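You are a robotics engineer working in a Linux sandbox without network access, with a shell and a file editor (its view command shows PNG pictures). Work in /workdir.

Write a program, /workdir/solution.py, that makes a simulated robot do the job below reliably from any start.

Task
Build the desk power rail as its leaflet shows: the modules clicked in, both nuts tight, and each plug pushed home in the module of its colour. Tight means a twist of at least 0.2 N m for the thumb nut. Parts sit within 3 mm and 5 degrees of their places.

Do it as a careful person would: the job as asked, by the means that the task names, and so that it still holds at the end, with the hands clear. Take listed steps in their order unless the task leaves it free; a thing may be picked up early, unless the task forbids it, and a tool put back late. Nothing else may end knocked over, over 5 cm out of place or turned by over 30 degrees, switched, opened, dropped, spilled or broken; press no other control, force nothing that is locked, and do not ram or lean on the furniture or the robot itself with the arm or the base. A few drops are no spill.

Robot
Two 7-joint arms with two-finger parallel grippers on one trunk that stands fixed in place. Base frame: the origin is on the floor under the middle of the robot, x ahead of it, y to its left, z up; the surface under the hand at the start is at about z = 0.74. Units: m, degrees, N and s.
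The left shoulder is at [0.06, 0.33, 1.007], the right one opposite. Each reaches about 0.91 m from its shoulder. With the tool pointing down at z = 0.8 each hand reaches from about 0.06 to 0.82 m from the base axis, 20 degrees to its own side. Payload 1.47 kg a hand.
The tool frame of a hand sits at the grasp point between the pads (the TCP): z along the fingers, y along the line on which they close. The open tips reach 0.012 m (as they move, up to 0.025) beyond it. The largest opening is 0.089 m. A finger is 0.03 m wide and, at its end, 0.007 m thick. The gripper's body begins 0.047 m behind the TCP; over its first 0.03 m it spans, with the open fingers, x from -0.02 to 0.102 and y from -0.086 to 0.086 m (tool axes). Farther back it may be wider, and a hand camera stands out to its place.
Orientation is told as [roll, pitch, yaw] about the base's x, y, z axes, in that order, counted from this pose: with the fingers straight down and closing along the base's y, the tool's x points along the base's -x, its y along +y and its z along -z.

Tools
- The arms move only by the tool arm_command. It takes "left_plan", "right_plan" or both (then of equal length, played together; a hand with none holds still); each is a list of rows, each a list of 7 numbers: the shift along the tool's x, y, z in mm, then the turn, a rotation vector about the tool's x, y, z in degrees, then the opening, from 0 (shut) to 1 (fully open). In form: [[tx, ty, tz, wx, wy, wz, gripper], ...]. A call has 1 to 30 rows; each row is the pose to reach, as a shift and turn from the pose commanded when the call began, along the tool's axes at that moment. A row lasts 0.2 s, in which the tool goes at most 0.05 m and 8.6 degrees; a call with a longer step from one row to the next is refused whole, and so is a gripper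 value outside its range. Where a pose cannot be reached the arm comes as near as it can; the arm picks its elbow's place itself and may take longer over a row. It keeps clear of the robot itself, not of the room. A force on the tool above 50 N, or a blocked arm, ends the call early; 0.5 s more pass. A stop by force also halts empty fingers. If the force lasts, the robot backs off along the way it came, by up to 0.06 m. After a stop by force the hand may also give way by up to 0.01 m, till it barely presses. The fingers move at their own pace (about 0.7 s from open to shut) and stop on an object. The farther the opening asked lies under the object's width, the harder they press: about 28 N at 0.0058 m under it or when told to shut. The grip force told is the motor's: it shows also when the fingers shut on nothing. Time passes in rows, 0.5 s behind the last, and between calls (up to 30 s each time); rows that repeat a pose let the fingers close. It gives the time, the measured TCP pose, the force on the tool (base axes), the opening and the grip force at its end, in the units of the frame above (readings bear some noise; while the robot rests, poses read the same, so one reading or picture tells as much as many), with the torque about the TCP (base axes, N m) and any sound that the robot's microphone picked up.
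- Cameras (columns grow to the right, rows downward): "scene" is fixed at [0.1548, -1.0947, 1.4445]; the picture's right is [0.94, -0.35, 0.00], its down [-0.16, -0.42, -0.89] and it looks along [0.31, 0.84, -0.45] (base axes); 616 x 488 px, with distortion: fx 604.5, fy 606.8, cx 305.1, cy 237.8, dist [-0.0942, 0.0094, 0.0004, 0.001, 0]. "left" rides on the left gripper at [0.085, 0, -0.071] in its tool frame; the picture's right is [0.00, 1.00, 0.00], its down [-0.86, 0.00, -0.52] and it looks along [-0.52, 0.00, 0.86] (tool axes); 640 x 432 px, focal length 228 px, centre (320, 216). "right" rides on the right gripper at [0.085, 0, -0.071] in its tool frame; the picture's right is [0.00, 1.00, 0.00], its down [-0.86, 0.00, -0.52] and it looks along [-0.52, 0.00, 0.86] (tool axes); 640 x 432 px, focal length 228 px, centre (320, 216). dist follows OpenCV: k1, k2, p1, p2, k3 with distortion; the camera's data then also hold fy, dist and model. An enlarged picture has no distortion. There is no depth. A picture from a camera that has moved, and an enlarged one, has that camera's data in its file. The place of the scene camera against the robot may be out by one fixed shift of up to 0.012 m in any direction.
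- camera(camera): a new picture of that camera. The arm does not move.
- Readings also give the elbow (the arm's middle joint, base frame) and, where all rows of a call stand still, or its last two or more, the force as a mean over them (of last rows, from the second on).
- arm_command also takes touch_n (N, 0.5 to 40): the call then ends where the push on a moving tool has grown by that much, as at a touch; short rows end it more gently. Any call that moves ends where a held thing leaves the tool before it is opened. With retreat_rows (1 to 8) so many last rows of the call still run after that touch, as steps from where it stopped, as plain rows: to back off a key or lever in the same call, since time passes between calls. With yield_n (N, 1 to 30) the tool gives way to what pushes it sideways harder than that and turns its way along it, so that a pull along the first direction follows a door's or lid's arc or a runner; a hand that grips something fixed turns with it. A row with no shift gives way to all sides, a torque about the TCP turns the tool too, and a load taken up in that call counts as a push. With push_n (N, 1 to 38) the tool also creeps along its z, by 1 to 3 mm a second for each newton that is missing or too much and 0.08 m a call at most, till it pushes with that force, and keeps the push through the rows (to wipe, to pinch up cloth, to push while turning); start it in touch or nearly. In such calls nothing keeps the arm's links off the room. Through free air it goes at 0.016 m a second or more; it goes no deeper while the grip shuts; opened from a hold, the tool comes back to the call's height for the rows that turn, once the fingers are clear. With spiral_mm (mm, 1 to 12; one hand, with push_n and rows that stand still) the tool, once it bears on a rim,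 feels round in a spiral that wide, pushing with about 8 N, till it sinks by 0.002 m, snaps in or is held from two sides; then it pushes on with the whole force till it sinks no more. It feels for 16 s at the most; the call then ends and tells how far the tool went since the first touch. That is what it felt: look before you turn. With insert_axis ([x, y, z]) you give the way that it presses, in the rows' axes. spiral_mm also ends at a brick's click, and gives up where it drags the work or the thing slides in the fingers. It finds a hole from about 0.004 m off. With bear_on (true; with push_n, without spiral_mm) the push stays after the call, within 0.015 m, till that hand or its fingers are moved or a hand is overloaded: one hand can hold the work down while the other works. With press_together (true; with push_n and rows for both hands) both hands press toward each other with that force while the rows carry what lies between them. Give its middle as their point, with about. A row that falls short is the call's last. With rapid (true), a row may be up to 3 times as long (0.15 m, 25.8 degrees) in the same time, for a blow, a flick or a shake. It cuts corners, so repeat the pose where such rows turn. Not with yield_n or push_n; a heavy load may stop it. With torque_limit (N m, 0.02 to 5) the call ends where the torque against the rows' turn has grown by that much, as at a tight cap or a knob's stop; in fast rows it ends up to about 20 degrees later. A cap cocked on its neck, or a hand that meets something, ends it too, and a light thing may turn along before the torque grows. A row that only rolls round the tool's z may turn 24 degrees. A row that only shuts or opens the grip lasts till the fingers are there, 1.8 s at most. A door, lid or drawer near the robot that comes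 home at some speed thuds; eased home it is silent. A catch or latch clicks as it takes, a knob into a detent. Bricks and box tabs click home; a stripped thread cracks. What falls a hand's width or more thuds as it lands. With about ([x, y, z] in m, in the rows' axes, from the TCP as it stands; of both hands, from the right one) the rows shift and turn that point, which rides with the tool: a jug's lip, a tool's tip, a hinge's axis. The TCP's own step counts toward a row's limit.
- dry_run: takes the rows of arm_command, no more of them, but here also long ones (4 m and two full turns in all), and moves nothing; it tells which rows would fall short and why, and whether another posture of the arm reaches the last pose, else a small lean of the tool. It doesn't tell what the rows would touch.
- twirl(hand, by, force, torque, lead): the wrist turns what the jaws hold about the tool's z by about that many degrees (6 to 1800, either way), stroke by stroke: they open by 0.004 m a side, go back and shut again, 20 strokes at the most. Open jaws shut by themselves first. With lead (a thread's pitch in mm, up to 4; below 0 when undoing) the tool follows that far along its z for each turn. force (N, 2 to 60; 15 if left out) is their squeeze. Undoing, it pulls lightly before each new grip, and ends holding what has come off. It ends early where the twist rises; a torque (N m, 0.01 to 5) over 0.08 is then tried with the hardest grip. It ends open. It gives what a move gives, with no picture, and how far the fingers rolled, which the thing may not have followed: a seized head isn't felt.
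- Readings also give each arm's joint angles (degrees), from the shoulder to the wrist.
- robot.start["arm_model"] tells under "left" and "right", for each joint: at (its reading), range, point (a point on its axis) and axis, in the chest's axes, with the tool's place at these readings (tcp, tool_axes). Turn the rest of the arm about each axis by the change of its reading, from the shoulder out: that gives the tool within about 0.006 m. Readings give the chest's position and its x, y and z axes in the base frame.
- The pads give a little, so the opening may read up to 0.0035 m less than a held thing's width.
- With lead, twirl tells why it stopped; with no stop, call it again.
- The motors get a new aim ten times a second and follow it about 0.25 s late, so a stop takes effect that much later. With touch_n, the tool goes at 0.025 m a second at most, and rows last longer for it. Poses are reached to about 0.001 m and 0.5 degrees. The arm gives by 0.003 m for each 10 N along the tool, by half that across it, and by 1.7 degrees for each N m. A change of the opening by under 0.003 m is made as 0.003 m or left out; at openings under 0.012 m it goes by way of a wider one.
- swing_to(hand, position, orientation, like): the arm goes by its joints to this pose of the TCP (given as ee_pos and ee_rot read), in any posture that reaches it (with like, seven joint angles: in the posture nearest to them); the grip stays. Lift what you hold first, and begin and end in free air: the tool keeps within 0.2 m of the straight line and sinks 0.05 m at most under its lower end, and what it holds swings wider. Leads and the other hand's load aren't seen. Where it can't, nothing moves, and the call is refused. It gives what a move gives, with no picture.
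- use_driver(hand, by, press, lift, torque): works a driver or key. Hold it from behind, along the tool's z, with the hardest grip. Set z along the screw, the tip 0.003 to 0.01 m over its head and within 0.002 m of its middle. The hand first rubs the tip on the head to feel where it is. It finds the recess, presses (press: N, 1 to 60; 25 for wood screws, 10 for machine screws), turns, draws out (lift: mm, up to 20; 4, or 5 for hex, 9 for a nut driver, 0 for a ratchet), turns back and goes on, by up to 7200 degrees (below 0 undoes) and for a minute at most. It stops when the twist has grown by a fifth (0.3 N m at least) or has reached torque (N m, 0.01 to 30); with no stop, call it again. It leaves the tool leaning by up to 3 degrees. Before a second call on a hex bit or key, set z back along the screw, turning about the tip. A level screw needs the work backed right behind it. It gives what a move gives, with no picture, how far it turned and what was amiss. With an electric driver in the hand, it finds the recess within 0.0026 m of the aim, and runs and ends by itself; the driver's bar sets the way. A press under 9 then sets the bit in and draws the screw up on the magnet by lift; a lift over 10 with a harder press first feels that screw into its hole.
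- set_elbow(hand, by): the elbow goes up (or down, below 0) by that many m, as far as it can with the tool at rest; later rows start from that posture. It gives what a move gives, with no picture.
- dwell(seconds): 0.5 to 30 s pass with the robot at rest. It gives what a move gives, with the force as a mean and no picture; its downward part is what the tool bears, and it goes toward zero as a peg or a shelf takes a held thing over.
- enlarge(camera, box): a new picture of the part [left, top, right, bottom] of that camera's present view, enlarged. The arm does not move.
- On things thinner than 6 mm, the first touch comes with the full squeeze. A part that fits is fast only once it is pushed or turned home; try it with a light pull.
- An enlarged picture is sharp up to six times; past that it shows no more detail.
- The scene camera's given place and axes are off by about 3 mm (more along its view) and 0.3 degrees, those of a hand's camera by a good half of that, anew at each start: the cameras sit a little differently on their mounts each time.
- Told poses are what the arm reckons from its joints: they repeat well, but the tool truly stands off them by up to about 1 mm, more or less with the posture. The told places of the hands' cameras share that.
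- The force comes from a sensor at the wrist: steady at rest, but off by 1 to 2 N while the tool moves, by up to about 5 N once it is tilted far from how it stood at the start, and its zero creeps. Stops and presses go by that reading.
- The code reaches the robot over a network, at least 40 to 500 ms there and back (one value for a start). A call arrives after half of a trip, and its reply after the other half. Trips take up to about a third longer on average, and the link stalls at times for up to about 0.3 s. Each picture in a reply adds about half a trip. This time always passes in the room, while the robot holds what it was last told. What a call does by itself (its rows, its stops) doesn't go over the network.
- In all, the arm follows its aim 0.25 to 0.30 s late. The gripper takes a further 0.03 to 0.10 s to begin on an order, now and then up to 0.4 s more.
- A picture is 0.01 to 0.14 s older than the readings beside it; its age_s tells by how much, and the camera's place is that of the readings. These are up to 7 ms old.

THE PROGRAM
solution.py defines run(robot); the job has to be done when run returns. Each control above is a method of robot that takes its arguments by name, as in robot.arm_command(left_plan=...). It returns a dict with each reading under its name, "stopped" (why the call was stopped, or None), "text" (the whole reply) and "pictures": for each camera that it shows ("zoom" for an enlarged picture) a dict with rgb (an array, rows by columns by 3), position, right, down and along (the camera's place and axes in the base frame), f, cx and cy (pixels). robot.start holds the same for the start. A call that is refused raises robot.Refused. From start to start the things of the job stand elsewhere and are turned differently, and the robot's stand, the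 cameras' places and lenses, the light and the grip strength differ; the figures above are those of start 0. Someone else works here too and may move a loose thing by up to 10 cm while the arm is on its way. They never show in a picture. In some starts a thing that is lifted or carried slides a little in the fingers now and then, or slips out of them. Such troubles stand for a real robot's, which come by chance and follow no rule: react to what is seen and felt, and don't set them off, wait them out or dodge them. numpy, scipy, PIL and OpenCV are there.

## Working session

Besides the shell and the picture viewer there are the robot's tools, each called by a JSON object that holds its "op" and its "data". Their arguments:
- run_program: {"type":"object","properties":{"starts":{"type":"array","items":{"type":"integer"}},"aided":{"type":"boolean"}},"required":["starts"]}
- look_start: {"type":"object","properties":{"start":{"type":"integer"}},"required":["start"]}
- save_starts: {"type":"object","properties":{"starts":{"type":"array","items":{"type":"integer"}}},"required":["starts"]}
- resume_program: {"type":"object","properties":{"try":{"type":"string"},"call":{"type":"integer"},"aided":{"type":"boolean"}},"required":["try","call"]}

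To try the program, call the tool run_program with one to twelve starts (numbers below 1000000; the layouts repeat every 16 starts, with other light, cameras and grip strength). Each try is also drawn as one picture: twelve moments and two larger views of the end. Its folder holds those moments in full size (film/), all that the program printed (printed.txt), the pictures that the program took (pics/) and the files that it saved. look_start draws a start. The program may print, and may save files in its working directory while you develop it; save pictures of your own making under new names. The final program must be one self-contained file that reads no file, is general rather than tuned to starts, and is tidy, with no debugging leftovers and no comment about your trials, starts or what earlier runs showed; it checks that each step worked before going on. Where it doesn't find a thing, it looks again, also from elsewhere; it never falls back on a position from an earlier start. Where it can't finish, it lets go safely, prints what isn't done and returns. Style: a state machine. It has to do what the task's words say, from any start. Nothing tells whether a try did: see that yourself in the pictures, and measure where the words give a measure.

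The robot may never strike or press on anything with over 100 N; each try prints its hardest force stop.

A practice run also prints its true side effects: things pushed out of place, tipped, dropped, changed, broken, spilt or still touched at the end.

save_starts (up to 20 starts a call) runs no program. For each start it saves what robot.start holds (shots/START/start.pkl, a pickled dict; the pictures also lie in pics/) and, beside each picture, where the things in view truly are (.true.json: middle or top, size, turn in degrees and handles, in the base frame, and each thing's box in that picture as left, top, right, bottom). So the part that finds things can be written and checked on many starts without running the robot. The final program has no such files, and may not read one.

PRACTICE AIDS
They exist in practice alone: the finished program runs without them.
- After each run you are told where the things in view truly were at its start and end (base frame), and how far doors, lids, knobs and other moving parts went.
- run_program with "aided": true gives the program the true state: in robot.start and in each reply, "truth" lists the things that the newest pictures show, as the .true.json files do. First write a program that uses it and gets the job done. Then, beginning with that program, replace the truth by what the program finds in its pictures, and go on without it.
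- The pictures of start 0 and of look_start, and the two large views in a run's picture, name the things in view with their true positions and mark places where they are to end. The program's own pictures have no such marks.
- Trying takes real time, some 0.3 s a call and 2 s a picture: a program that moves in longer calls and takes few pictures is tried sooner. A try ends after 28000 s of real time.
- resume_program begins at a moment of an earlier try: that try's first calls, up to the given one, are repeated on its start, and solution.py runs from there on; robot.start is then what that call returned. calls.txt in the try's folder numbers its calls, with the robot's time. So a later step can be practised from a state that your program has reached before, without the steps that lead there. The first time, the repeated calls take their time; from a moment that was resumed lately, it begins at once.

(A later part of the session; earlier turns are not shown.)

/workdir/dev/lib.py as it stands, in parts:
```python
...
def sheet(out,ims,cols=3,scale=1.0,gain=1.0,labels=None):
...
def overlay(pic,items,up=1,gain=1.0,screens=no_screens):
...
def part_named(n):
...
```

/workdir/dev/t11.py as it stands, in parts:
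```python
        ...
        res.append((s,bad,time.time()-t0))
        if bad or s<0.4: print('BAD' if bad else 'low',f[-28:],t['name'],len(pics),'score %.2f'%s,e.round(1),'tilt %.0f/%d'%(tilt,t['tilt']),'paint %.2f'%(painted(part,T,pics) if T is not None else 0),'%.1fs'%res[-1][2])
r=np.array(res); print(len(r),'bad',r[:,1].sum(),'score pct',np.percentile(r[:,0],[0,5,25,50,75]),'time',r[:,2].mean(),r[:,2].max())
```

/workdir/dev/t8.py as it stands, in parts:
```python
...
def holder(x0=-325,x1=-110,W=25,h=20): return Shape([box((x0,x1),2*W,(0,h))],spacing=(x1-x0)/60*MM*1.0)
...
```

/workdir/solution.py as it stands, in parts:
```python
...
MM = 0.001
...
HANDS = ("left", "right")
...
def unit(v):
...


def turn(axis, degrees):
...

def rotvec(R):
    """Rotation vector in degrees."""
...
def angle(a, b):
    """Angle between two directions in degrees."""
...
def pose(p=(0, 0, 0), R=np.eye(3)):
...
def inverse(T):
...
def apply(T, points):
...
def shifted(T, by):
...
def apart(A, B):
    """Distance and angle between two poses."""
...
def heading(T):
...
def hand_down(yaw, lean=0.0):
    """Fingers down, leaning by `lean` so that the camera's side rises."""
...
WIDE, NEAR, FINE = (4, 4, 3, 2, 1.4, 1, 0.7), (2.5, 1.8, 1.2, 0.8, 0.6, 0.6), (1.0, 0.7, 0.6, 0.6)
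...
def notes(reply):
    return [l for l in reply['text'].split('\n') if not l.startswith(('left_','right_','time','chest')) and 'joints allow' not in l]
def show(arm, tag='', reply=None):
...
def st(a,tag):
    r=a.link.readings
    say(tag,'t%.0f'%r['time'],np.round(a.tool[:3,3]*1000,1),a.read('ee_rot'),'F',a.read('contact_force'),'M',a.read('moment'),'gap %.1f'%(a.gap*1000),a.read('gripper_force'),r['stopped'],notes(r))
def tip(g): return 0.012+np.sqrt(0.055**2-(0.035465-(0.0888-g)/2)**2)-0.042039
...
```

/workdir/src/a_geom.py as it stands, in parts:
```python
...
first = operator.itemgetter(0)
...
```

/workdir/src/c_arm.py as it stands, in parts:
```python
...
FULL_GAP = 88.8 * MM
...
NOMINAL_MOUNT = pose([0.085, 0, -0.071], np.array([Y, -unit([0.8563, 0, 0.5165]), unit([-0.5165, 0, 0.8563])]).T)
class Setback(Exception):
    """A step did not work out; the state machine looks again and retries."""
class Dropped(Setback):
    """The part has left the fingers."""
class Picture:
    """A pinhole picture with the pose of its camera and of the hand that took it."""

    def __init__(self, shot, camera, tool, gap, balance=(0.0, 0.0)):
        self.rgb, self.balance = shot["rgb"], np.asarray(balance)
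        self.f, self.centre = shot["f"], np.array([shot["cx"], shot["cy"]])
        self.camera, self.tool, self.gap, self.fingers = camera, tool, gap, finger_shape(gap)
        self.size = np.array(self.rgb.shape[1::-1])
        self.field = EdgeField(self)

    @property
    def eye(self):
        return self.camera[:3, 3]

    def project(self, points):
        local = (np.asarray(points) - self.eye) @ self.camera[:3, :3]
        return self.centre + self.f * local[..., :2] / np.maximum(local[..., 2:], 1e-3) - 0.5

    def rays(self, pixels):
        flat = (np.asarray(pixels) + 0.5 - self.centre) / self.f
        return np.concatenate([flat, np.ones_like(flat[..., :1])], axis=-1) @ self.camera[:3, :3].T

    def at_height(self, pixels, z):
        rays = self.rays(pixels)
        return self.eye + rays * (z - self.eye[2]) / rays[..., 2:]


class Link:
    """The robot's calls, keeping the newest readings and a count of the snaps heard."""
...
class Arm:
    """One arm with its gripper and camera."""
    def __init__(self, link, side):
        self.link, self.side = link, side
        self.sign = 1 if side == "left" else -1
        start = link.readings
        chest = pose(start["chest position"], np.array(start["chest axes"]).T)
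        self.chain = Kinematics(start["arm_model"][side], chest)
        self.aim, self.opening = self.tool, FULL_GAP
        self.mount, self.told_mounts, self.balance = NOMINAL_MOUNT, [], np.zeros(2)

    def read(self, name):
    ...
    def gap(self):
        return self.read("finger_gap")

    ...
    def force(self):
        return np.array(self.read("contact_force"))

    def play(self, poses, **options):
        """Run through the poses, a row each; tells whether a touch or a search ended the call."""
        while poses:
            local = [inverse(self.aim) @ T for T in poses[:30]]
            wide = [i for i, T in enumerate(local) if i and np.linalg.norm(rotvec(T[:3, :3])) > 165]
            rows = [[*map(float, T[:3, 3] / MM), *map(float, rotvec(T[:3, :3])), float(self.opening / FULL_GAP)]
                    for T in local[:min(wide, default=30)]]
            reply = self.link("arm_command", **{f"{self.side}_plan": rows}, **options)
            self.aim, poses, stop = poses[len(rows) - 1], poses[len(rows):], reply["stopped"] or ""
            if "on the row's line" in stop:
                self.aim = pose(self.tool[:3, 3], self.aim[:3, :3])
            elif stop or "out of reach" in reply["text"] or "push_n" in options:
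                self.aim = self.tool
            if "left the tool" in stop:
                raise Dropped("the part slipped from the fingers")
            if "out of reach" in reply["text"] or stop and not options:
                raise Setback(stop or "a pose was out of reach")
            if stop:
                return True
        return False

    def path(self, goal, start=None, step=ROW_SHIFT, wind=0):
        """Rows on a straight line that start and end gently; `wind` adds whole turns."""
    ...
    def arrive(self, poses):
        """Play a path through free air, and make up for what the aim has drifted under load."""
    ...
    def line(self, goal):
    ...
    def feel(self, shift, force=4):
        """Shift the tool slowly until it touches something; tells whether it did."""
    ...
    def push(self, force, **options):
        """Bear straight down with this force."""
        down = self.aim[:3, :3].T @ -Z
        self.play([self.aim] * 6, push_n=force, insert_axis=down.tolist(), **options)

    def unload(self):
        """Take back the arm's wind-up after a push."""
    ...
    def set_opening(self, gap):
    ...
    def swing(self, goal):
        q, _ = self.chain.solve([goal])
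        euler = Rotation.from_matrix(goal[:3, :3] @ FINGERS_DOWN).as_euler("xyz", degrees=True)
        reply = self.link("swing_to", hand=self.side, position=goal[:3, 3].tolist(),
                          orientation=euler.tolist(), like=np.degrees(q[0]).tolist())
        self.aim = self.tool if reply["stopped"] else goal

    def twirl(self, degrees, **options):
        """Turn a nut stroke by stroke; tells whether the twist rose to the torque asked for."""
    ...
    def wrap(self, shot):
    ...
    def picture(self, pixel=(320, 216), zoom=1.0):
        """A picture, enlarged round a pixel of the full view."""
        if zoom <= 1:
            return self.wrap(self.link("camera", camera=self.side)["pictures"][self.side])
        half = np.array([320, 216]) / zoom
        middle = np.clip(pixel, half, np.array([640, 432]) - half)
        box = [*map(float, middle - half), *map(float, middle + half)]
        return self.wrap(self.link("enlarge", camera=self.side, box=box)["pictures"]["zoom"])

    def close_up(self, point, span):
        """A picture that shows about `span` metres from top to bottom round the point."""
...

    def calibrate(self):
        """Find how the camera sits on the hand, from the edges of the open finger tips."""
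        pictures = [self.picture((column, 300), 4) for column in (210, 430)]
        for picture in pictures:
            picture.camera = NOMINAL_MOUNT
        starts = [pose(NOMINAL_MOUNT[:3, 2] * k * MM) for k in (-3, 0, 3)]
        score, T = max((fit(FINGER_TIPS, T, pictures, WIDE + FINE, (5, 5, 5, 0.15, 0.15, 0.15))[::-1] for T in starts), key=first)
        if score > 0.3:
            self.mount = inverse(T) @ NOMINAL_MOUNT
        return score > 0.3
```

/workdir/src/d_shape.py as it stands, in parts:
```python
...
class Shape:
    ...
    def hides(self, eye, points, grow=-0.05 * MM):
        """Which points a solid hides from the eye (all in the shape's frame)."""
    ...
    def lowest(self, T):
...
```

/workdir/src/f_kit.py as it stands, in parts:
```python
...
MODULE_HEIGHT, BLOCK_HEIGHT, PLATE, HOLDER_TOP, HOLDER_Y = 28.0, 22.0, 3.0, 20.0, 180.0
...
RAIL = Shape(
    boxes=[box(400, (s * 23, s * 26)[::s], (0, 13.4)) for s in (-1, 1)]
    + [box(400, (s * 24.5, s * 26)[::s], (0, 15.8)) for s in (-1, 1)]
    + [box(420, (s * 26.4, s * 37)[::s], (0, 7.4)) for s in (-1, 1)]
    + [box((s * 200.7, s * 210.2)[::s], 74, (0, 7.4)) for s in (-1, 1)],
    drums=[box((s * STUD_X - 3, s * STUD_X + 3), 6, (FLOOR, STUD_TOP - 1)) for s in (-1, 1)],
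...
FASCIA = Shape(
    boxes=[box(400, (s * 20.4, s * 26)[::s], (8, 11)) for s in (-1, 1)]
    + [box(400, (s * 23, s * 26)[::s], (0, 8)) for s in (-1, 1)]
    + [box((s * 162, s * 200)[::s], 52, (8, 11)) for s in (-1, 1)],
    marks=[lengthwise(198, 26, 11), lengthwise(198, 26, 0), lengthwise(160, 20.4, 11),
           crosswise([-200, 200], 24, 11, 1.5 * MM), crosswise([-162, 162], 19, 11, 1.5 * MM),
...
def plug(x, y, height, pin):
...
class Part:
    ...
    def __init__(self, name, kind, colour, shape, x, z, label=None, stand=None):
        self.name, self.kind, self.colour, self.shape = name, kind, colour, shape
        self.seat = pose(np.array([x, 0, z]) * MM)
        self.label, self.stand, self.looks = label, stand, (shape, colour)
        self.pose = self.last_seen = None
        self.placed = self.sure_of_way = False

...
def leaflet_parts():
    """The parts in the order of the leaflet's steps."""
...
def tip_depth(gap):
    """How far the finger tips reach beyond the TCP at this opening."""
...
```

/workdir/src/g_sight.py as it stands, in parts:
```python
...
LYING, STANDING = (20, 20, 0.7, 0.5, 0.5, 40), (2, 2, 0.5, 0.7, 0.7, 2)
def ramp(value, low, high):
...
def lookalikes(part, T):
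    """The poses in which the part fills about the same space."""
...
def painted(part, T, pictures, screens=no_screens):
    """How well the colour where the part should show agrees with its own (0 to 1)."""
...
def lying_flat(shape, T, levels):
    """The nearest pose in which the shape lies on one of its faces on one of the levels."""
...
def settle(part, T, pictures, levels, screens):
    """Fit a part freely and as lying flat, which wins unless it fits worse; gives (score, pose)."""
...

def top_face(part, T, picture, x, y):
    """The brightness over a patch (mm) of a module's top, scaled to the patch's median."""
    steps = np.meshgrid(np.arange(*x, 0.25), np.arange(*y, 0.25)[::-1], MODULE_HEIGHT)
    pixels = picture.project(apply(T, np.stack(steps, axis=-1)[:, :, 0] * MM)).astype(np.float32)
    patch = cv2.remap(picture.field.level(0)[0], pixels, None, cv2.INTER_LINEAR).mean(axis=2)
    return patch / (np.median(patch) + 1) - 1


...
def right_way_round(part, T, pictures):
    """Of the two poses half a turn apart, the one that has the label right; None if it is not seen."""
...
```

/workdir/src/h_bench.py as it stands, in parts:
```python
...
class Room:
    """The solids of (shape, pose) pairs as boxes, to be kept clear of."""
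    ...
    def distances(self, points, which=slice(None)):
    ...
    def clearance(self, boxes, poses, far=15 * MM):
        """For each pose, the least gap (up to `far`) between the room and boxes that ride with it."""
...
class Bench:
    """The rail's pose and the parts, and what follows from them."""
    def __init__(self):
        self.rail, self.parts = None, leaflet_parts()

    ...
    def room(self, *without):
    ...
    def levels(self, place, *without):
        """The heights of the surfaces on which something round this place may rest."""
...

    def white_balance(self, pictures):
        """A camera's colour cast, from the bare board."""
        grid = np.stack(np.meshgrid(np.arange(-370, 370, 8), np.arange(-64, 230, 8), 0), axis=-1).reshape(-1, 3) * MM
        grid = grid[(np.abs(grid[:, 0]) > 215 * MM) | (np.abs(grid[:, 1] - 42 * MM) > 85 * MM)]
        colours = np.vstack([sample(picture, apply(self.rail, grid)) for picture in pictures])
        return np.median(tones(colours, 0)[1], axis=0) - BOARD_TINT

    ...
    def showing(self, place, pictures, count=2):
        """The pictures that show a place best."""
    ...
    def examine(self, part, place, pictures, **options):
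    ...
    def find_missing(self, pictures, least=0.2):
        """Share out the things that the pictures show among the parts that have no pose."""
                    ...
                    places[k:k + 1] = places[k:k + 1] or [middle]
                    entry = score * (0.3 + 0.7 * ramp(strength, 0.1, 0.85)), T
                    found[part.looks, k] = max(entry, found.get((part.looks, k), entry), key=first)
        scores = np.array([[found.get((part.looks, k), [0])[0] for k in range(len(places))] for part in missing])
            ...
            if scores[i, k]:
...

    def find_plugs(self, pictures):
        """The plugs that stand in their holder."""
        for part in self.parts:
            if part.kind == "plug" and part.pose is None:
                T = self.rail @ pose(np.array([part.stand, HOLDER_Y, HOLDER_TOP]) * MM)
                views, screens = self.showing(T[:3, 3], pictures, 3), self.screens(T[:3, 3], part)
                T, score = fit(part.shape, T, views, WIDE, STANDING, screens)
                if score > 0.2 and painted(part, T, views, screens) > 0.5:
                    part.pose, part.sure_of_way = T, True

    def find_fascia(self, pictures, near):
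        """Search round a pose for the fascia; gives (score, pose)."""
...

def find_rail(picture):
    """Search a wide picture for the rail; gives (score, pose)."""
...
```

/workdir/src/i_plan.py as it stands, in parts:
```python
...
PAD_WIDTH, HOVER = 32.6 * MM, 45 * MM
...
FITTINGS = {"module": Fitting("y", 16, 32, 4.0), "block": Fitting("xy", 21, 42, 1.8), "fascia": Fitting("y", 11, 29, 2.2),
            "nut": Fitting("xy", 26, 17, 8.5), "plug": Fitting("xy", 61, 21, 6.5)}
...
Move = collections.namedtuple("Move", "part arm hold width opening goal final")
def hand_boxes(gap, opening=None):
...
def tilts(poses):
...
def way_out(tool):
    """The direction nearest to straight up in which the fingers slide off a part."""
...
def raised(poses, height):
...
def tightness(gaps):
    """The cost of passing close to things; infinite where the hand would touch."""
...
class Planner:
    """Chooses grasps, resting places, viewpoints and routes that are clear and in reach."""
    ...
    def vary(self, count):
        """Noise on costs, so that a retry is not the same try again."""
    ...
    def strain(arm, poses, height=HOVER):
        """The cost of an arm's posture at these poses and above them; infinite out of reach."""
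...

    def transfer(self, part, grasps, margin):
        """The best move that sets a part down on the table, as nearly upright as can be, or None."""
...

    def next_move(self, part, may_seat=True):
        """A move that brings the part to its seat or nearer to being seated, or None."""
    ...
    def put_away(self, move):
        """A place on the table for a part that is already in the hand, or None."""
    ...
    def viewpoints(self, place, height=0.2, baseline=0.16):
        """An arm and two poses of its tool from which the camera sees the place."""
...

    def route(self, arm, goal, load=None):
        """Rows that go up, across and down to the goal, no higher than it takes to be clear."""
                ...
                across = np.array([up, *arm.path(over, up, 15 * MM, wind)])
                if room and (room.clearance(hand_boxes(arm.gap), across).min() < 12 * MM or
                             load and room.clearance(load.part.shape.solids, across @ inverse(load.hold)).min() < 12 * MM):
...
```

View /workdir/view/a.png

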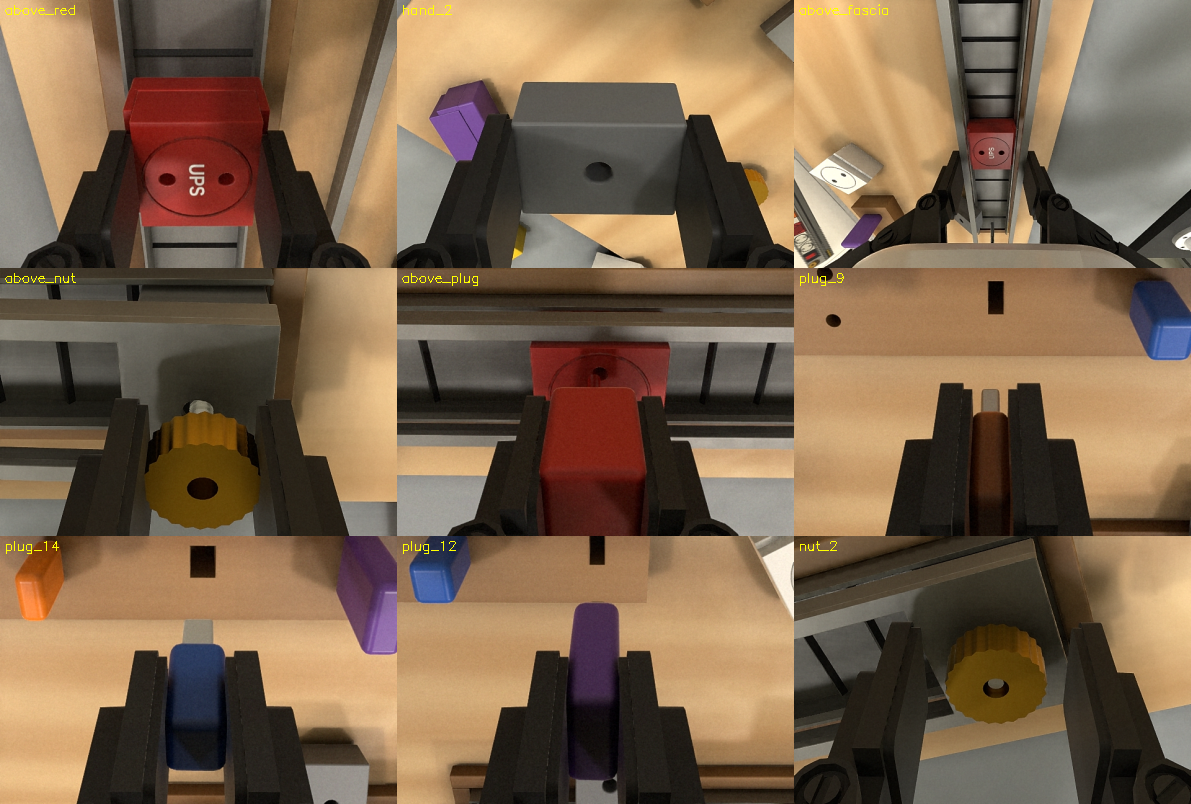

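```bash
cd /workdir && python3 - <<'E'
import re
def sub(fn,a,b,n=1):
    s=open(fn).read(); assert a in s,(fn,a); open(fn,'w').write(s.replace(a,b,n))

# --- Group shape
open('src/d_shape.py','a').write('''

class Assembly:
    """(Shape, pose) pairs that are fixed to one another, fitted as one by their edges round a point."""

    def __init__(self, members, middle, reach):
        self.members, self.middle, self.reach = members, middle, reach

    def edges(self, eye):
        found = []
        for k, (shape, T) in enumerate(self.members):
            lines = shape.edges(apply(inverse(T), eye))
            lines = np.hstack([apply(T, lines[:, :3]), lines[:, 3:] @ T[:3, :3].T])
            lines = lines[np.linalg.norm(lines[:, :3] - self.middle, axis=1) < self.reach]
            for other, S in self.members[:k] + self.members[k + 1:]:
                back = inverse(S)
                lines = lines[~other.hides(apply(back, eye), apply(back, lines[:, :3]), -0.3 * MM)]
            found.append(lines)
        return np.vstack(found)
''')

sub('src/f_kit.py',"self.placed = self.sure_of_way = False","self.placed = self.fast = self.sure_of_way = False")
sub('src/f_kit.py','''    @property
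    def middle(self):
        return apply(self.pose, self.shape.middle)
''','''    @property
    def middle(self):
        return apply(self.pose, self.shape.middle)

    def forget(self):
        if self.pose is not None:
            self.last_seen, self.pose = self.middle, None
''')

sub('src/g_sight.py','''def top_face(part''','''def tidy(part, T):
    """Of the poses that look alike, the one that is most nearly upright."""
    if part.kind == "block" and T[2, 2] < 0:
        return lookalikes(part, T)[1]
    if part.kind == "nut" and abs(T[2, 2]) < 0.999:
        level = unit(np.cross(Z, T[:3, 2]))
        return pose(T[:3, 3], np.column_stack([level, np.cross(T[:3, 2], level), T[:3, 2]]))
    return T


def held_pose(part, hold, picture):
    """Fit a part between the fingers, where it may have slid or turned; gives (score, pose)."""
    shape, axes = part.shape, picture.tool[:3, :3]
    along = 0.01 if part.kind == "fascia" else 1.0

    def fingers(_):
        return [(picture.fingers, picture.tool, -0.3 * MM)]

    expected = picture.tool @ inverse(hold)
    T, score = fit(shape, expected, [picture], NEAR, (along, 0.4, 1, 0.5, 1.5, 0.5), fingers, axes)
    found = [(1.15 * score, T)]
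    for shift, spin in itertools.product((0, 5, 10), (0, -12, 12)):
        start = picture.tool @ pose(shift * MM * Z, turn(Y, spin * min(1.0, 0.03 / shape.radius))) @ inverse(hold)
        T, _ = fit(shape, start, [picture], WIDE, (6 * along, 0.4, 6, 0.5, 12, 0.5), fingers, axes)
        found.append(fit(shape, T, [picture], FINE, (2 * along, 0.2, 2, 0.3, 3, 0.3), fingers, axes)[::-1])
    return max(found, key=first)


def top_face(part''')

sub('src/h_bench.py','''    def white_balance(self''','''    def sight_rail(self, place, pictures, loose=(), along=2.0, reach=0.09):
        """The rail's pose as these pictures show it round a place; gives (score, pose)."""
        back = inverse(self.rail)
        members = [(RAIL, np.eye(4))] + [(part.shape, part.seat) for part in self.parts if part.placed
                                         and Room([(part.shape, self.seat(part))]).distances(place).min() < reach]
        things = [(shape, T, 1.5 * MM) for shape, T in loose]

        def screens(picture):
            return [*things, (picture.fingers, picture.tool, 1.5 * MM)]

        assembly = Assembly(members, apply(back, place), reach)
        return fit(assembly, self.rail, pictures, WIDE[2:] + FINE, (along, 2, 1, 0.15, 0.15, 0.5), screens, self.rail[:3, :3])[::-1]

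    def white_balance(self''')

sub('src/h_bench.py','''                    entry = score * (0.3 + 0.7 * ramp(strength, 0.1, 0.85)), T
''','''                    doubts = sum(looks == part.looks and np.linalg.norm(middle - other) < 20 * MM for looks, other in self.decoys)
                    entry = score * (0.3 + 0.7 * ramp(strength, 0.1, 0.85)) * 0.4 ** doubts, tidy(part, T)
''')
sub('src/h_bench.py',"self.rail, self.parts = None, leaflet_parts()","self.rail, self.parts, self.decoys = None, leaflet_parts(), []")
sub('src/h_bench.py','''    def find_plugs(self, pictures):
        """The plugs that stand in their holder."""
        for part in self.parts:
            if part.kind == "plug" and part.pose is None:
                T = self.rail @ pose(np.array([part.stand, HOLDER_Y, HOLDER_TOP]) * MM)
                views, screens = self.showing(T[:3, 3], pictures, 3), self.screens(T[:3, 3], part)
                T, score = fit(part.shape, T, views, WIDE, STANDING, screens)
                if score > 0.2 and painted(part, T, views, screens) > 0.5:
                    part.pose, part.sure_of_way = T, True
''','''    def in_holder(self, plug, pictures):
        """The pose of a plug if it stands in its holder, else None."""
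        T = self.rail @ pose(np.array([plug.stand, HOLDER_Y, HOLDER_TOP]) * MM)
        views, screens = self.showing(T[:3, 3], pictures, 3), self.screens(T[:3, 3], plug)
        T, score = fit(plug.shape, T, views, WIDE, STANDING, screens)
        if score > 0.2 and painted(plug, T, views, screens) > 0.5:
            return T

    def still_there(self, part, pictures):
        """Whether the pictures show a part where it is believed to lie."""
        place = part.middle
        score, T = settle(part, part.pose, self.showing(place, pictures), self.levels(place, part), self.screens(place, part))
        return score > 0.22 and np.linalg.norm(apply(T, part.shape.middle) - place) < 6 * MM

    def offset_from_seat(self, part, pictures):
        """The part's pose in the frame of its seat if it is in or just above it, else None."""
        seat = self.seat(part)
        screens = self.screens(seat[:3, 3], part, span=part.shape.radius + 0.06)
        found = [fit(part.shape, shifted(seat, height * MM * Z), pictures, NEAR, (2, 2, 4, 4, 4, 2), screens)[::-1]
                 for height in (0, 3, 6, 9)]
        score, T = max(found, key=first)
        if score > 0.25 and (part.kind == "fascia" or painted(part, T, pictures, screens) > 0.4):
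            _, rail = self.sight_rail(seat[:3, 3], pictures, [(part.shape, T)], reach=part.shape.radius + 0.06)
            return inverse(rail @ part.seat) @ T
''')

sub('src/i_plan.py','''    def route(self''','''    def upright(self, tips, gap, yaws, present):
        """An arm, the present one if it can, and a pose of its tool with the finger tips straight down at a place."""
        tools = np.array([pose(tips + tip_depth(gap) * Z, hand_down(heading(self.bench.rail) + yaw)) for yaw in yaws])
        costs = tightness(self.bench.room().clearance(hand_boxes(gap), raised(tools, 3 * MM), 5 * MM))
        costs += [apart(T, present.aim)[1] / 500 for T in tools]
        totals = np.array([costs + self.strain(arm, tools) + 0.5 * (arm is not present) for arm in self.arms])
        a, i = np.unravel_index(totals.argmin(), totals.shape)
        if not np.isfinite(totals[a, i]):
            raise Setback("there is no room for the fingers")
        return self.arms[a], tools[i]

    def route(self''')
sub('src/i_plan.py','hand_boxes(arm.gap), across','hand_boxes(*sorted([arm.gap, arm.opening])), across')
sub('src/c_arm.py','''        self.aim, self.opening = self.tool, FULL_GAP
''','''        self.aim, self.opening = self.tool, FULL_GAP
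        self.home = pose([0.36, self.sign * 0.42, 1.0], hand_down(180))
''')
E
cat > src/j_job.py <<'E'


# ------------------------------------------------------------ the state machine

SETBACKS_PER_PART, MOVES_PER_PART = 10, 14
SQUEEZE, NUT_TORQUE, SNAP_FORCES = 8 * MM, 0.3, (20, 30, 38)


class State(enum.Enum):
    PREPARE = "park the arms and calibrate the hand cameras"
    FIND_RAIL = "find the rail"
    SURVEY = "look over the bench for the loose parts"
    CHOOSE = "take up the leaflet's next step"
    LOCATE = "look closely at the part"
    PLAN = "choose a grasp and where the part goes"
    PICK = "take the part"
    SET_DOWN = "set the part on the table for a better grasp"
    ALIGN = "line the part up over its seat"
    INSERT = "put the part in"
    PRESS = "press the part home with the finger tips"
    TIGHTEN = "screw a nut tight"
    VERIFY = "see that the part sits in its place"
    RECOVER = "free the hand after a setback"
    FINISH = "clear the hands and report"
    DONE = "done"


class Job:
    """Builds the rail; each state is the method of its name and returns the next state."""

    def __init__(self, robot):
        self.link, self.bench = Link(robot), Bench()
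        self.arms = [Arm(self.link, side) for side in HANDS]
        self.planner = Planner(self.bench, self.arms)
        self.arm, self.part, self.move = self.arms[0], None, None
        self.holding = self.bench_changed = False
        self.setbacks = self.moves = self.presses = 0
        self.trouble = None

    def run(self, state=State.PREPARE):
        while state is not State.DONE:
            try:
                state = getattr(self, state.name.lower())()
            except Setback as setback:
                self.trouble = f"could not {state.value}: {setback}"
                self.setbacks += 1
                self.planner.whim = min(0.3 * (self.setbacks - 1), 1.2)
                state = State.RECOVER if self.setbacks < SETBACKS_PER_PART + 4 else State.FINISH

    # Helpers of the states

    def travel(self, arm, goal, gap=None):
        """Bring an arm's tool to a pose, with the other arm parked, and there have this opening."""
        if arm is not self.arm:
            self.travel(self.arm, self.arm.home)
            self.arm = arm
        if gap is not None:
            arm.opening = min(arm.opening, gap)
        rows = self.planner.route(arm, goal, self.move if self.holding else None)
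        if rows is None and not self.holding:
            arm.line(shifted(arm.aim, max(0.95 - arm.aim[2, 3], 0.01) * Z))
            arm.swing(arm.home)
            rows = self.planner.route(arm, goal)
        if rows is None:
            raise Setback("there is no way to the pose")
        arm.arrive(rows)
        if gap is not None:
            arm.set_opening(gap)

    def jitter(self):
        """A level shift that makes a second look differ from the first."""
        return 0.06 * (self.planner.vary(3) - self.planner.whim / 2) * [1, 1, 0]

    def look_from(self, arm, eye, R):
        self.travel(arm, pose(eye + self.jitter() - R @ arm.mount[:3, 3], R), FULL_GAP)

    def look_at(self, places):
        """Two close pictures of each place."""
        pictures = []
        for place in places:
            arm, tools = self.planner.viewpoints(place)
            for tool in tools:
                self.travel(arm, tool, FULL_GAP)
                pictures.append(arm.close_up(place, 0.16))
        return pictures

    def look_at_part(self, part, T):
        ends = (-0.16, 0.16) if part.kind == "fascia" else (0,)
        return self.look_at([apply(T, part.shape.middle + end * X) for end in ends])

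    def gripping(self):
        return abs(self.arm.gap - self.move.width) < 4 * MM

    def see_load(self, also=None):
        """Measure anew how the part sits in the fingers, in a picture that may also show a place."""
        arm, part = self.arm, self.move.part
        middle = apply(arm.tool @ inverse(self.move.hold), part.shape.middle)
        if part.kind == "fascia":
            picture = arm.picture()
        else:
            picture = arm.close_up(middle if also is None else 0.6 * middle + 0.4 * also, 0.06 + 1.6 * part.shape.radius)
        if not self.gripping():
            raise Dropped("the part slipped from the fingers")
        score, T = held_pose(part, self.move.hold, picture)
        if score > 0.2:
            self.move = self.move._replace(hold=inverse(T) @ picture.tool)
        return score > 0.2, picture

    def let_go(self):
        """Open the fingers a little and draw them off the part."""
        arm = self.arm
        arm.set_opening(self.move.width + (8 if self.move.final else 12) * MM)
        self.holding = False
        arm.line(shifted(arm.aim, HOVER * way_out(arm.aim)))

    def height_over_seat(self):
        return ((self.arm.tool @ inverse(self.move.hold))[2, 3] - self.move.goal[2, 3]) / MM

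    def push_home(self):
        """Push harder and harder until the part snaps in."""
        snaps = self.link.snaps
        for force in SNAP_FORCES:
            self.arm.push(force)
            if self.link.snaps > snaps:
                break

    def screw_down(self, nut, degrees):
        """Turn a nut that sits on its stud until it is tight; tells whether it is."""
        tips = np.append(nut.pose[:2, 3], self.bench.seat(nut)[2, 3] + 9 * MM)
        arm, tool = self.planner.upright(tips, 37 * MM, range(0, 360, 45), self.arm)
        self.travel(arm, shifted(tool, 25 * MM * Z), 37 * MM)
        if arm.feel(-25 * MM * Z, 6):
            raise Setback("the fingers met something beside the nut")
        for _ in range(6):
            tight = arm.twirl(degrees, lead=1.0, torque=NUT_TORQUE)
            level = pose(tool[:3, 3], align(arm.aim[:3, 2], -Z) @ arm.aim[:3, :3])
            arm.set_opening(37 * MM)
            arm.line(shifted(level, HOVER * Z if tight else 0))
            if tight:
                return True
        raise Setback("the nut does not come tight")

    # The states

    def prepare(self):
        for arm in self.arms:
            arm.swing(arm.home)
        for arm in self.arms:
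            for x, y in ((0.32, 0.10), (0.30, 0.25), (0.34, 0.0)):
                self.travel(arm, pose([x, arm.sign * y, 0.86], hand_down(180, 10)), FULL_GAP)
                if arm.calibrate():
                    break
        return State.FIND_RAIL

    def find_rail(self):
        for x, y in ((0.55, 0), (0.55, -0.15), (0.55, 0.15), (0.48, 0)):
            self.look_from(self.arms[y <= 0], np.array([x, y, 1.15]), hand_down(180, 15))
            score, rail = find_rail(self.arm.picture())
            if score > 0.25:
                self.bench.rail = rail
                pictures = self.look_at(apply(rail, [[0.13, 0, 0.01], [-0.13, 0, 0.01]]))
                rail, score = fit(RAIL, rail, pictures, WIDE + WIDE[2:] + FINE, (20, 20, 10, 0.05, 0.05, 5))
                self.bench.rail = rail if score > 0.3 else None
                if score > 0.3:
                    return State.SURVEY
        raise Setback("the rail is not to be seen")

    def survey(self):
        bench, pictures = self.bench, []
        for arm in sorted(self.arms, key=lambda arm: arm is not self.arm):
            views = []
            for out in (0.07, 0.21, 0.35, 0.48):
                eye = np.array([0.59, bench.rail[1, 3] + arm.sign * out, 1.1])
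                self.look_from(arm, eye, hand_down(-90 * arm.sign, 15))
                views.append(arm.picture((320, 135), 1.6))
            if not arm.balance.any():
                arm.balance[:] = bench.white_balance(views)
            pictures += views
        for part in bench.parts:
            if part.placed:
                continue
            if part.kind == "fascia":
                near = bench.rail @ pose([0, 0.1, 0]) if part.pose is None else part.pose
                score, T = bench.find_fascia(pictures, near)
                part.pose = T if score > 0.2 else None
            elif part.pose is not None and not bench.still_there(part, pictures):
                part.forget()
            if part.kind == "plug" and part.pose is None:
                part.pose = bench.in_holder(part, pictures)
        bench.find_missing(pictures)
        self.bench_changed = False
        return State.CHOOSE

    def choose(self):
        waiting = [part for part in self.bench.parts if not part.placed]
        if not waiting:
            return State.FINISH
        part = waiting[0]
        if part is not self.part:
            self.part, self.planner.whim = part, 0.0
            self.setbacks = self.moves = self.presses = 0
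        twins = [twin for twin in waiting if twin.looks == part.looks and twin.pose is not None]
        if not twins:
            self.bench_changed = True
            raise Setback(f"the {part.name} is not to be seen")
        if part.pose is None or not self.moves:
            twin = min(twins, key=lambda twin: (twin.middle - self.bench.rail[:3, 3]) @ self.bench.rail[:3, 0])
            part.pose, twin.pose, part.last_seen, twin.last_seen = twin.pose, part.pose, twin.last_seen, part.last_seen
        return State.LOCATE

    def locate(self):
        bench, part = self.bench, self.part
        pictures, place = self.look_at_part(part, part.pose), part.middle
        if part.kind == "fascia":
            T, score = fit(FASCIA, part.pose, pictures, WIDE + FINE, screens=bench.screens(place, part, span=0.3))
            seen, rail = bench.sight_rail(bench.rail[:3, 3], pictures, [(FASCIA, T)], reach=0.25)
            T = bench.rail @ inverse(rail) @ T if seen > 0.25 else T
        else:
            T = bench.in_holder(part, pictures) if part.kind == "plug" else None
            score, T = (1.0, T) if T is not None else bench.examine(part, place, pictures)
        if score < 0.27:
            bench.decoys.append((part.looks, place))
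            part.forget()
            self.bench_changed = True
            raise Setback(f"the {part.name} is not where it was seen")
        labelled = right_way_round(part, T, pictures) if part.label else None
        part.pose = tidy(part, T) if labelled is None else labelled
        part.sure_of_way = labelled is not None or not part.label
        for other in self.neighbours(part):
            score, T = bench.examine(other, other.middle, pictures, reach=8 * MM, good=0.4)
            if score > 0.4:
                other.pose = tidy(other, T)
        return State.PLAN

    def neighbours(self, part):
        """The loose parts that lie close enough to get in the fingers' way, the nearest first."""
        loose = [other for other in self.bench.parts if other is not part and other.pose is not None
                 and not other.placed and other.kind not in ("plug", "fascia")]
        ranked = sorted(((np.linalg.norm(other.middle - part.middle), other) for other in loose), key=first)
        return [other for distance, other in ranked if distance < 75 * MM]

    def plan(self):
        self.moves += 1
        if self.moves > MOVES_PER_PART:
            self.trouble = f"the {self.part.name} could not be brought to its place"
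            return State.FINISH
        self.move = self.planner.next_move(self.part, self.part.sure_of_way)
        for other in self.neighbours(self.part):
            self.move = self.move or self.planner.next_move(other, False)
        if self.move is None:
            raise Setback(f"there is no room to grasp the {self.part.name}")
        return State.PICK

    def pick(self):
        part, arm, hold, width, opening = self.move[:5]
        grasp = part.pose @ hold
        self.travel(arm, shifted(grasp, HOVER * way_out(grasp)), opening)
        picture = arm.picture() if part.kind == "fascia" else arm.close_up(part.middle, 0.11)
        screens = self.bench.screens(part.middle, part, span=part.shape.radius + 0.06)
        leeway = (0.01 if part.kind == "fascia" else 2, 2, 0.7, 0.7, 0.7, 2)
        axes = part.pose[:3, :3] if part.kind == "fascia" else np.eye(3)
        T, score = fit(part.shape, part.pose, [picture], NEAR, leeway, screens, axes)
        if score < 0.2 or apart(T, part.pose)[0] > 4 * MM:
            raise Setback(f"the {part.name} has moved")
        part.pose, grasp = T, T @ hold
        arm.line(shifted(grasp, 25 * MM * way_out(grasp)))
        if arm.feel(grasp[:3, 3] - arm.aim[:3, 3], 5) and apart(arm.tool, grasp)[0] > 2.5 * MM:
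            self.bench_changed = self.setbacks > 0
            raise Setback("the fingers met something")
        self.move = self.move._replace(hold=pose((inverse(T) @ arm.tool)[:3, 3], hold[:3, :3]))
        arm.set_opening(width - SQUEEZE)
        if not self.gripping():
            arm.set_opening(max(opening, arm.gap + 6 * MM))
            raise Setback(f"the fingers missed the {part.name}")
        self.holding = True
        self.move = self.move._replace(hold=centred(part.shape, self.move.hold, hold))
        arm.play(arm.path(shifted(arm.aim, 22 * MM * Z), step=8 * MM))
        return State.ALIGN if self.move.final else State.SET_DOWN

    def set_down(self):
        arm, part = self.arm, self.move.part
        self.travel(arm, shifted(self.move.goal @ self.move.hold, 25 * MM * Z))
        self.see_load()
        drop = part.shape.lowest(arm.tool @ inverse(self.move.hold)) - part.shape.lowest(self.move.goal)
        arm.feel(-(drop + 6 * MM) * Z, 3)
        if not self.gripping():
            raise Dropped("the part slipped from the fingers")
        part.pose = lying_flat(part.shape, arm.tool @ inverse(self.move.hold), [part.shape.lowest(self.move.goal)])
        self.let_go()
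        return State.SURVEY if self.bench_changed else State.CHOOSE

    def align(self):
        arm, part, bench = self.arm, self.part, self.bench
        fitting, goal = FITTINGS[part.kind], self.move.goal
        self.travel(arm, shifted(goal @ self.move.hold, (fitting.entry + 16) * MM * Z))
        for height in fitting.entry + np.array([8, 4, 0, 4, 0]):
            seen, picture = self.see_load(goal[:3, 3])
            load = picture.tool @ inverse(self.move.hold)
            score, rail = bench.sight_rail(goal[:3, 3], [picture], [(part.shape, load)], 0.01 if part.kind == "fascia" else 2.0)
            if not seen or score < 0.15:
                raise Setback("the part or its seat is not to be made out")
            seat = rail @ inverse(bench.rail) @ goal
            if part.kind == "nut":
                seat = pose(seat[:3, 3], align(load[:3, 2], Z) @ load[:3, :3])
            tool = seat @ self.move.hold
            if bench.room(part).clearance(hand_boxes(self.move.width), [goal @ inverse(seat) @ tool])[0] < -0.5 * MM:
                raise Setback("the part has shifted too far in the fingers")
            miss = np.linalg.norm((seat - load)[:2, 3])
            arm.play(arm.path(shifted(tool, height * MM * Z) @ inverse(picture.tool) @ arm.aim))
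            if height == fitting.entry and miss < 0.8 * MM:
                break
        self.move = self.move._replace(goal=seat)
        return State.INSERT

    def insert(self):
        arm, part, rest = self.arm, self.part, FITTINGS[self.part.kind].rest
        snaps = self.link.snaps
        for spiral in (2.5, 2.5, 5):
            arm.feel(-(self.height_over_seat() + 1.5) * MM * Z, 5)
            if self.height_over_seat() < rest:
                break
            arm.push(12, spiral_mm=spiral)
            if self.height_over_seat() < rest:
                break
        else:
            raise Setback(f"the {part.name} does not go in")
        if part.kind in ("module", "plug") and self.link.snaps == snaps:
            self.push_home()
        arm.unload()
        part.pose, part.fast = arm.tool @ inverse(self.move.hold), self.link.snaps > snaps
        self.let_go()
        return State.TIGHTEN if part.kind == "nut" else State.VERIFY

    def press(self):
        part = self.part
        self.presses += 1
        wide = part.kind == "module" and part.shape.bounds[1, 0] > 20 * MM
        top = apply(part.pose, [0, 0, part.shape.boxes[:2 if part.kind == "module" else 1, 1, 2].max()])
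        arm, tool = self.planner.upright(top, 28 * MM * wide, (90, -90), self.arm)
        self.travel(arm, shifted(tool, 15 * MM * Z), 28 * MM * wide)
        snaps = self.link.snaps
        if arm.feel(-19 * MM * Z):
            self.push_home()
            arm.unload()
        part.fast = self.link.snaps > snaps
        arm.line(shifted(arm.aim, HOVER * Z))
        return State.VERIFY

    def tighten(self):
        self.presses += 1
        self.part.fast = self.screw_down(self.part, 1800)
        for nut in self.bench.parts:
            if nut.kind == "nut" and nut.placed:
                self.screw_down(nut, 180)
        return State.VERIFY

    def verify(self):
        bench, part = self.bench, self.part
        seat = bench.seat(part)
        pictures = self.look_at_part(part, seat)
        offset = bench.offset_from_seat(part, pictures)
        inside = offset is not None and np.linalg.norm(offset[:2, 3]) < 2.8 * MM and angle(offset[:3, 2], Z) < 8
        height = offset[2, 3] / MM if inside else np.inf
        rest = FITTINGS[part.kind].rest
        if part.kind in ("block", "fascia"):
            part.placed = height < rest
        else:
            part.placed = part.fast and (height < 1.5 or not inside or self.presses > 1) or height < 1.0 and self.presses > 1
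        if part.placed:
            part.pose = pose(part.pose[:3, 3], seat[:3, :3]) if part.kind == "nut" else seat
            return State.SURVEY if self.bench_changed else State.CHOOSE
        if inside and part.kind not in ("block", "fascia") and height < rest + 2 and self.presses < 3:
            part.pose = seat @ offset
            return State.TIGHTEN if part.kind == "nut" else State.PRESS
        self.presses = 0
        if inside:
            part.pose = seat @ offset
            return State.PLAN if part.sure_of_way else State.LOCATE
        part.pose = seat
        if part.kind != "fascia":
            part.forget()
        return State.SURVEY

    def recover(self):
        arm = self.arm
        arm.aim = pose(arm.tool[:3, 3], arm.aim[:3, :3]) if apart(arm.tool, arm.aim)[1] < 2 else arm.tool
        if self.holding and self.gripping():
            arm.line(shifted(arm.aim, 30 * MM * Z))
            self.see_load()
            move = self.planner.put_away(self.move) if self.setbacks < SETBACKS_PER_PART + 2 else None
            if move is None:
                return State.FINISH
            self.move = move
            return State.SET_DOWN
        dropped, self.holding = self.holding, False
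        if dropped:
            part = self.move.part
            part.pose, self.bench_changed = arm.tool @ inverse(self.move.hold), True
            dropped = self.move.final and np.linalg.norm((part.pose - self.move.goal)[:2, 3]) < 10 * MM
            if part.kind != "fascia":
                part.forget()
        if arm.aim[2, 3] < 0.95:
            arm.line(shifted(arm.aim, HOVER * way_out(arm.aim)))
        if self.setbacks >= SETBACKS_PER_PART:
            return State.FINISH
        if self.bench.rail is None:
            return State.PREPARE
        if dropped:
            self.part.pose = self.move.goal
            return State.VERIFY
        return State.SURVEY if self.bench_changed or self.part is None else State.CHOOSE

    def finish(self):
        try:
            if self.holding:
                self.arm.feel(-0.2 * Z)
                self.let_go()
            self.travel(self.arm, self.arm.home)
        except Setback as setback:
            print(f"The hand could not be parked: {setback}")
        missing = [part.name for part in self.bench.parts if not part.placed]
        print(f"Not done ({self.trouble}): {', '.join(missing)}." if missing else "The power rail is built.")
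        return State.DONE


def centred(shape, hold, planned):
    """A hold after the closing fingers have brought the part to their middle."""
    closing = planned[:3, 1]
    return shifted(hold, closing * (closing @ (planned - hold)[:3, 3]))


def run(robot):
    Job(robot).run()
E
cat > dev/wrap.py <<'E'


# ---- development logging
import pickle, time, traceback, os
_LOG = open('log.txt', 'w')
_S = dict(calls=0, job=None, truth={}, t0=time.time())
np.set_printoptions(precision=1, suppress=True, linewidth=250)
def say(*a): print(*a, file=_LOG, flush=True)
def _notes(reply):
    return [l[:150] for l in reply['text'].split('\n') if l and not l.startswith(('left_', 'right_', 'time', 'chest')) and 'joints allow' not in l]
def _p(T): return '%s r%s' % (T[:3, 3] / MM, rotvec(T[:3, :3]))
_call = Link.__call__
def _logged(self, name, **k):
    _S['calls'] += 1
    r = _call(self, name, **k)
    job = _S['job']
    for t in r.get('truth', []): _S['truth'].setdefault(t['name'], {}); _S['last'] = r['truth']
    if name in ('camera', 'enlarge'): return r
    side = k.get('hand') or ('left' if 'left_plan' in k else 'right')
    g = lambda n: r[f'{side}_{n}']
    opts = {a: (np.round(b, 2).tolist() if not isinstance(b, str) else b) for a, b in k.items() if not a.endswith('_plan') and a not in ('hand', 'like', 'position', 'orientation', 'insert_axis')}
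    n = [x.replace('; the commanded pose', '|').split('|')[0] for x in _notes(r)]
    say('    #%d t%.0f %s %s%s %s' % (_S['calls'], r['time'], side[0], name[:3], len(k.get(side + '_plan', [])), opts or ''), np.array(g('ee_pos')) / MM, g('ee_rot'), 'F', g('contact_force'), 'gap %.1f' % (g('finger_gap') / MM), n or '')
    return r
Link.__call__ = _logged
_wrap = Arm.wrap
def _keep(self, shot):
    p = _wrap(self, shot); p.name = 'p%04d' % _S['calls']
    pickle.dump(dict(f=p.f, cx=p.centre[0], cy=p.centre[1], camera=p.camera, tool=p.tool, gap=p.gap, balance=self.balance, extra=_S.pop('last', None),
                     png=cv2.imencode('.png', p.rgb[:, :, ::-1])[1].tobytes()), open(p.name + '.pkl', 'wb'))
    say('    #%d picture' % _S['calls'])
    return p
Arm.wrap = _keep
def _snapshot(job, state):
    b = job.bench; ix = lambda p: None if p is None else b.parts.index(p)
    return dict(state=state.name, rail=b.rail, parts=[{k: v for k, v in vars(p).items() if k not in ('shape', 'looks')} for p in b.parts],
                arms=[{k: (v if k != 'told_mounts' else v[-20:]) for k, v in vars(a).items() if k not in ('link', 'chain')} for a in job.arms], arm=job.arms.index(job.arm), part=ix(job.part),
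                move=None if job.move is None else (ix(job.move.part), job.arms.index(job.move.arm), *job.move[2:]), whim=job.planner.whim,
                job={k: v for k, v in vars(job).items() if k not in ('link', 'bench', 'arms', 'planner', 'arm', 'part', 'move')}, calls=_S['calls'])
def _restore(job, s):
    b = job.bench; b.rail = s['rail']
    for p, d in zip(b.parts, s['parts']): vars(p).update(d)
    for a, d in zip(job.arms, s['arms']): vars(a).update(d)
    job.arm = job.arms[s['arm']]; job.part = None if s['part'] is None else b.parts[s['part']]
    job.move = None if s['move'] is None else Move(b.parts[s['move'][0]], job.arms[s['move'][1]], *s['move'][2:])
    job.planner.whim = s['whim']; vars(job).update(s['job']); _S['calls'] = s['calls']
    return State[s['state']]
def _state(state):
    f = getattr(Job, state.name.lower())
    def g(self):
        say('%s %s  call %d t%.0f real %.0f' % (state.name, self.part.name if self.part else '', _S['calls'], self.link.readings['time'], time.time() - _S['t0']))
        pickle.dump(_snapshot(self, state), open('s%04d_%s.pkl' % (_S['calls'], state.name), 'wb'))
        try: r = f(self)
        except Setback as e:
            say('  !!SETBACK', state.name, self.part.name if self.part else '', e); raise
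        if state is State.PLAN and self.move:
            m = self.move; say('  move', m.part.name, m.arm.side, 'final' if m.final else 'transfer', 'w%.0f' % (m.width / MM), 'lean %.0f>%.0f' % (tilts(m.part.pose @ m.hold), tilts(m.goal @ m.hold)), 'goal', _p(m.goal))
        if state is State.LOCATE: say('  located', self.part.middle / MM, 'tilt %.0f' % angle(self.part.pose[:3, 2], Z), 'head %.0f' % heading(self.part.pose), self.part.sure_of_way)
        if state is State.FIND_RAIL: say('  rail', _p(self.bench.rail))
        if state is State.SURVEY: say('  survey', [(p.name[:10], None if p.pose is None else np.round(p.middle / MM).astype(int).tolist()) for p in self.bench.parts if not p.placed])
        return r
    setattr(Job, state.name.lower(), g)
for _s in State:
    if _s is not State.DONE: _state(_s)
def _trace(owner, name, fmt):
    f = getattr(owner, name) if owner else globals()[name]
    def g(*a, **k):
        r = f(*a, **k); say('  ' + name, fmt(r, *a, **k)); return r
    setattr(owner, name, g) if owner else globals().__setitem__(name, g)
_trace(None, 'held_pose', lambda r, part, hold, pic: '%.2f shift(tool) %s' % (r[0], _p(inverse(pic.tool) @ r[1] @ hold)))
_trace(None, 'find_rail', lambda r, pic: '%.2f %s' % (r[0], _p(r[1])))
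_trace(Bench, 'sight_rail', lambda r, b, place, *a, **k: '%.2f off %s r%s' % (r[0], (apply(r[1] @ inverse(b.rail), place) - place) / MM, rotvec((inverse(b.rail) @ r[1])[:3, :3])))
_trace(Bench, 'offset_from_seat', lambda r, *a: 'None' if r is None else _p(r))
_trace(Bench, 'examine', lambda r, b, part, *a, **k: '%s %.2f %s tilt %.0f' % (part.name, r[0], apply(r[1], part.shape.middle) / MM, angle(r[1][:3, 2], Z)))
_trace(Job, 'height_over_seat', lambda r, j: '%.1f' % r)
_trace(Arm, 'calibrate', lambda r, a: '%s %s' % (r, _p(inverse(NOMINAL_MOUNT) @ a.mount)))
_fit = fit
def fit(*a, **k):
    r = _fit(*a, **k)
    import sys
    who = sys._getframe(1).f_code.co_name
    if who in ('pick', 'locate', 'find_rail'): say('  fit', who, '%.2f' % r[1], 'moved', (apply(r[0], a[0].middle) - apply(a[1], a[0].middle)) / MM, '%.1f deg' % apart(r[0], a[1])[1])
    return r
RESUME = None
def run(robot):
    job = _S['job'] = Job(robot) if RESUME is None else None
    try:
        if RESUME is None: job.run()
        else:
            import base64
            s, first_readings = pickle.loads(base64.b64decode(RESUME))
            robot.start.update({k: v for k, v in first_readings.items() if k not in robot.start})
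            job = _S['job'] = Job(robot); job.run(_restore(job, s))
    except Exception:
        say(traceback.format_exc()); raise
    say('END', job.trouble, [p.name for p in job.bench.parts if not p.placed])
E
cat > dev/build.py <<'E'
import glob,sys,pickle,base64
src=''.join(open(f).read() for f in sorted(glob.glob('/workdir/src/[a-j]_*.py')))
if 'final' not in sys.argv:
    w=open('/workdir/dev/wrap.py').read()
    for a in sys.argv[1:]:
        if a.endswith('.pkl'):
            s=pickle.load(open(a,'rb')); n=int(a.split('start')[1].split('/')[0])%16
            st=pickle.load(open(f'/workdir/shots/{n}/start.pkl','rb')); st={k:v for k,v in st.items() if k not in('pictures','truth')}
            w=w.replace('RESUME = None','RESUME = %r'%base64.b64encode(pickle.dumps((s,st))).decode()); print('resume at call',s['calls'],s['state'])
        elif a.endswith('.py'): w+=open(a).read()
    src+=w
open('/workdir/solution.py','w').write(src)
compile(src,'solution.py','exec')
E
python3 dev/build.py && python3 -m pyflakes solution.py 2>&1 | head; python3 - <<'E'
exec(open('/workdir/dev/lib.py').read())
d='/workdir/runs/009_start0/'
b=Bench(); b.rail=pose([0.53,0.065,0.758],turn(Z,-90))
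for n,name,hold,placed in (('above_red','red socket module',pose([0,0,0.0225+tip_depth(.0393)],hand_down(0)),[]),('above_nut','second thumb nut',pose([0,0,0.0055+tip_depth(.025)],hand_down(-90)),[3,11,12]),('above_plug','red charger',pose([0,0,0.014+tip_depth(.024)],hand_down(-90)),[3,11,12]),('above_fascia','fascia',pose([0,0,0.002+tip_depth(.052)],hand_down(180)),[3,11])):
    p=load(d+n); part=part_named(name)
    for i,q in enumerate(b.parts): q.placed=i in placed
    t=time.time(); s,T=held_pose(part,hold,p); t1=time.time()-t; D=inverse(p.tool)@T@hold
    s2,R=b.sight_rail(b.seat(part)[:3,3],[p],[(part.shape,T)])
    print(n,'%.2f'%s,D[:3,3]/MM,rotvec(D[:3,:3]),'rail %.2f'%s2,(R@part.seat-b.seat(part))[:3,3]/MM,'%.1f %.1f'%(t1,time.time()-t-t1))
E
```

```text
python3.13: No module named pyflakes
above_red 0.64 [-0.7767 -0.2931 -0.9032] [-0.0083 -0.1643 -0.1615] rail 0.52 [-0.62   -0.7137 -0.3469] 0.1 0.0
above_nut 0.28 [-4.29    0.0564  0.0961] [ 0.0058 -4.639   0.0001] rail 0.51 [-0.36   -1.7777 -0.4002] 0.1 0.0
above_plug 0.43 [ 1.5169  0.1478 -4.1049] [  0.0509 -15.5709   0.0089] rail 0.63 [-0.651  -0.8494  1.5612] 0.1 0.0
above_fascia 0.80 [-0.0477  0.87    0.4711] [-0.0111  0.1457  0.0006] rail 0.58 [ 0.2001  0.4817 -0.5852] 0.1 0.0
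```

```bash
cd /workdir && cat > /tmp/v.py <<'E'
exec(open('/workdir/dev/lib.py').read())
d='/workdir/runs/009_start0/'
ims=[]
for n,name,hold in (('above_nut','second thumb nut',pose([0,0,0.0055+tip_depth(.025)],hand_down(-90))),('above_plug','red charger',pose([0,0,0.014+tip_depth(.024)],hand_down(-90)))):
    p=load(d+n); part=part_named(name)
    s,T=held_pose(part,hold,p)
    ims+=[overlay(p,[(part.shape,p.tool@inverse(hold))],1,2.0),overlay(p,[(part.shape,T)],1,2.0)]
sheet('a',ims,2)
E
python3 /tmp/v.py
```

```text
(no output)
```

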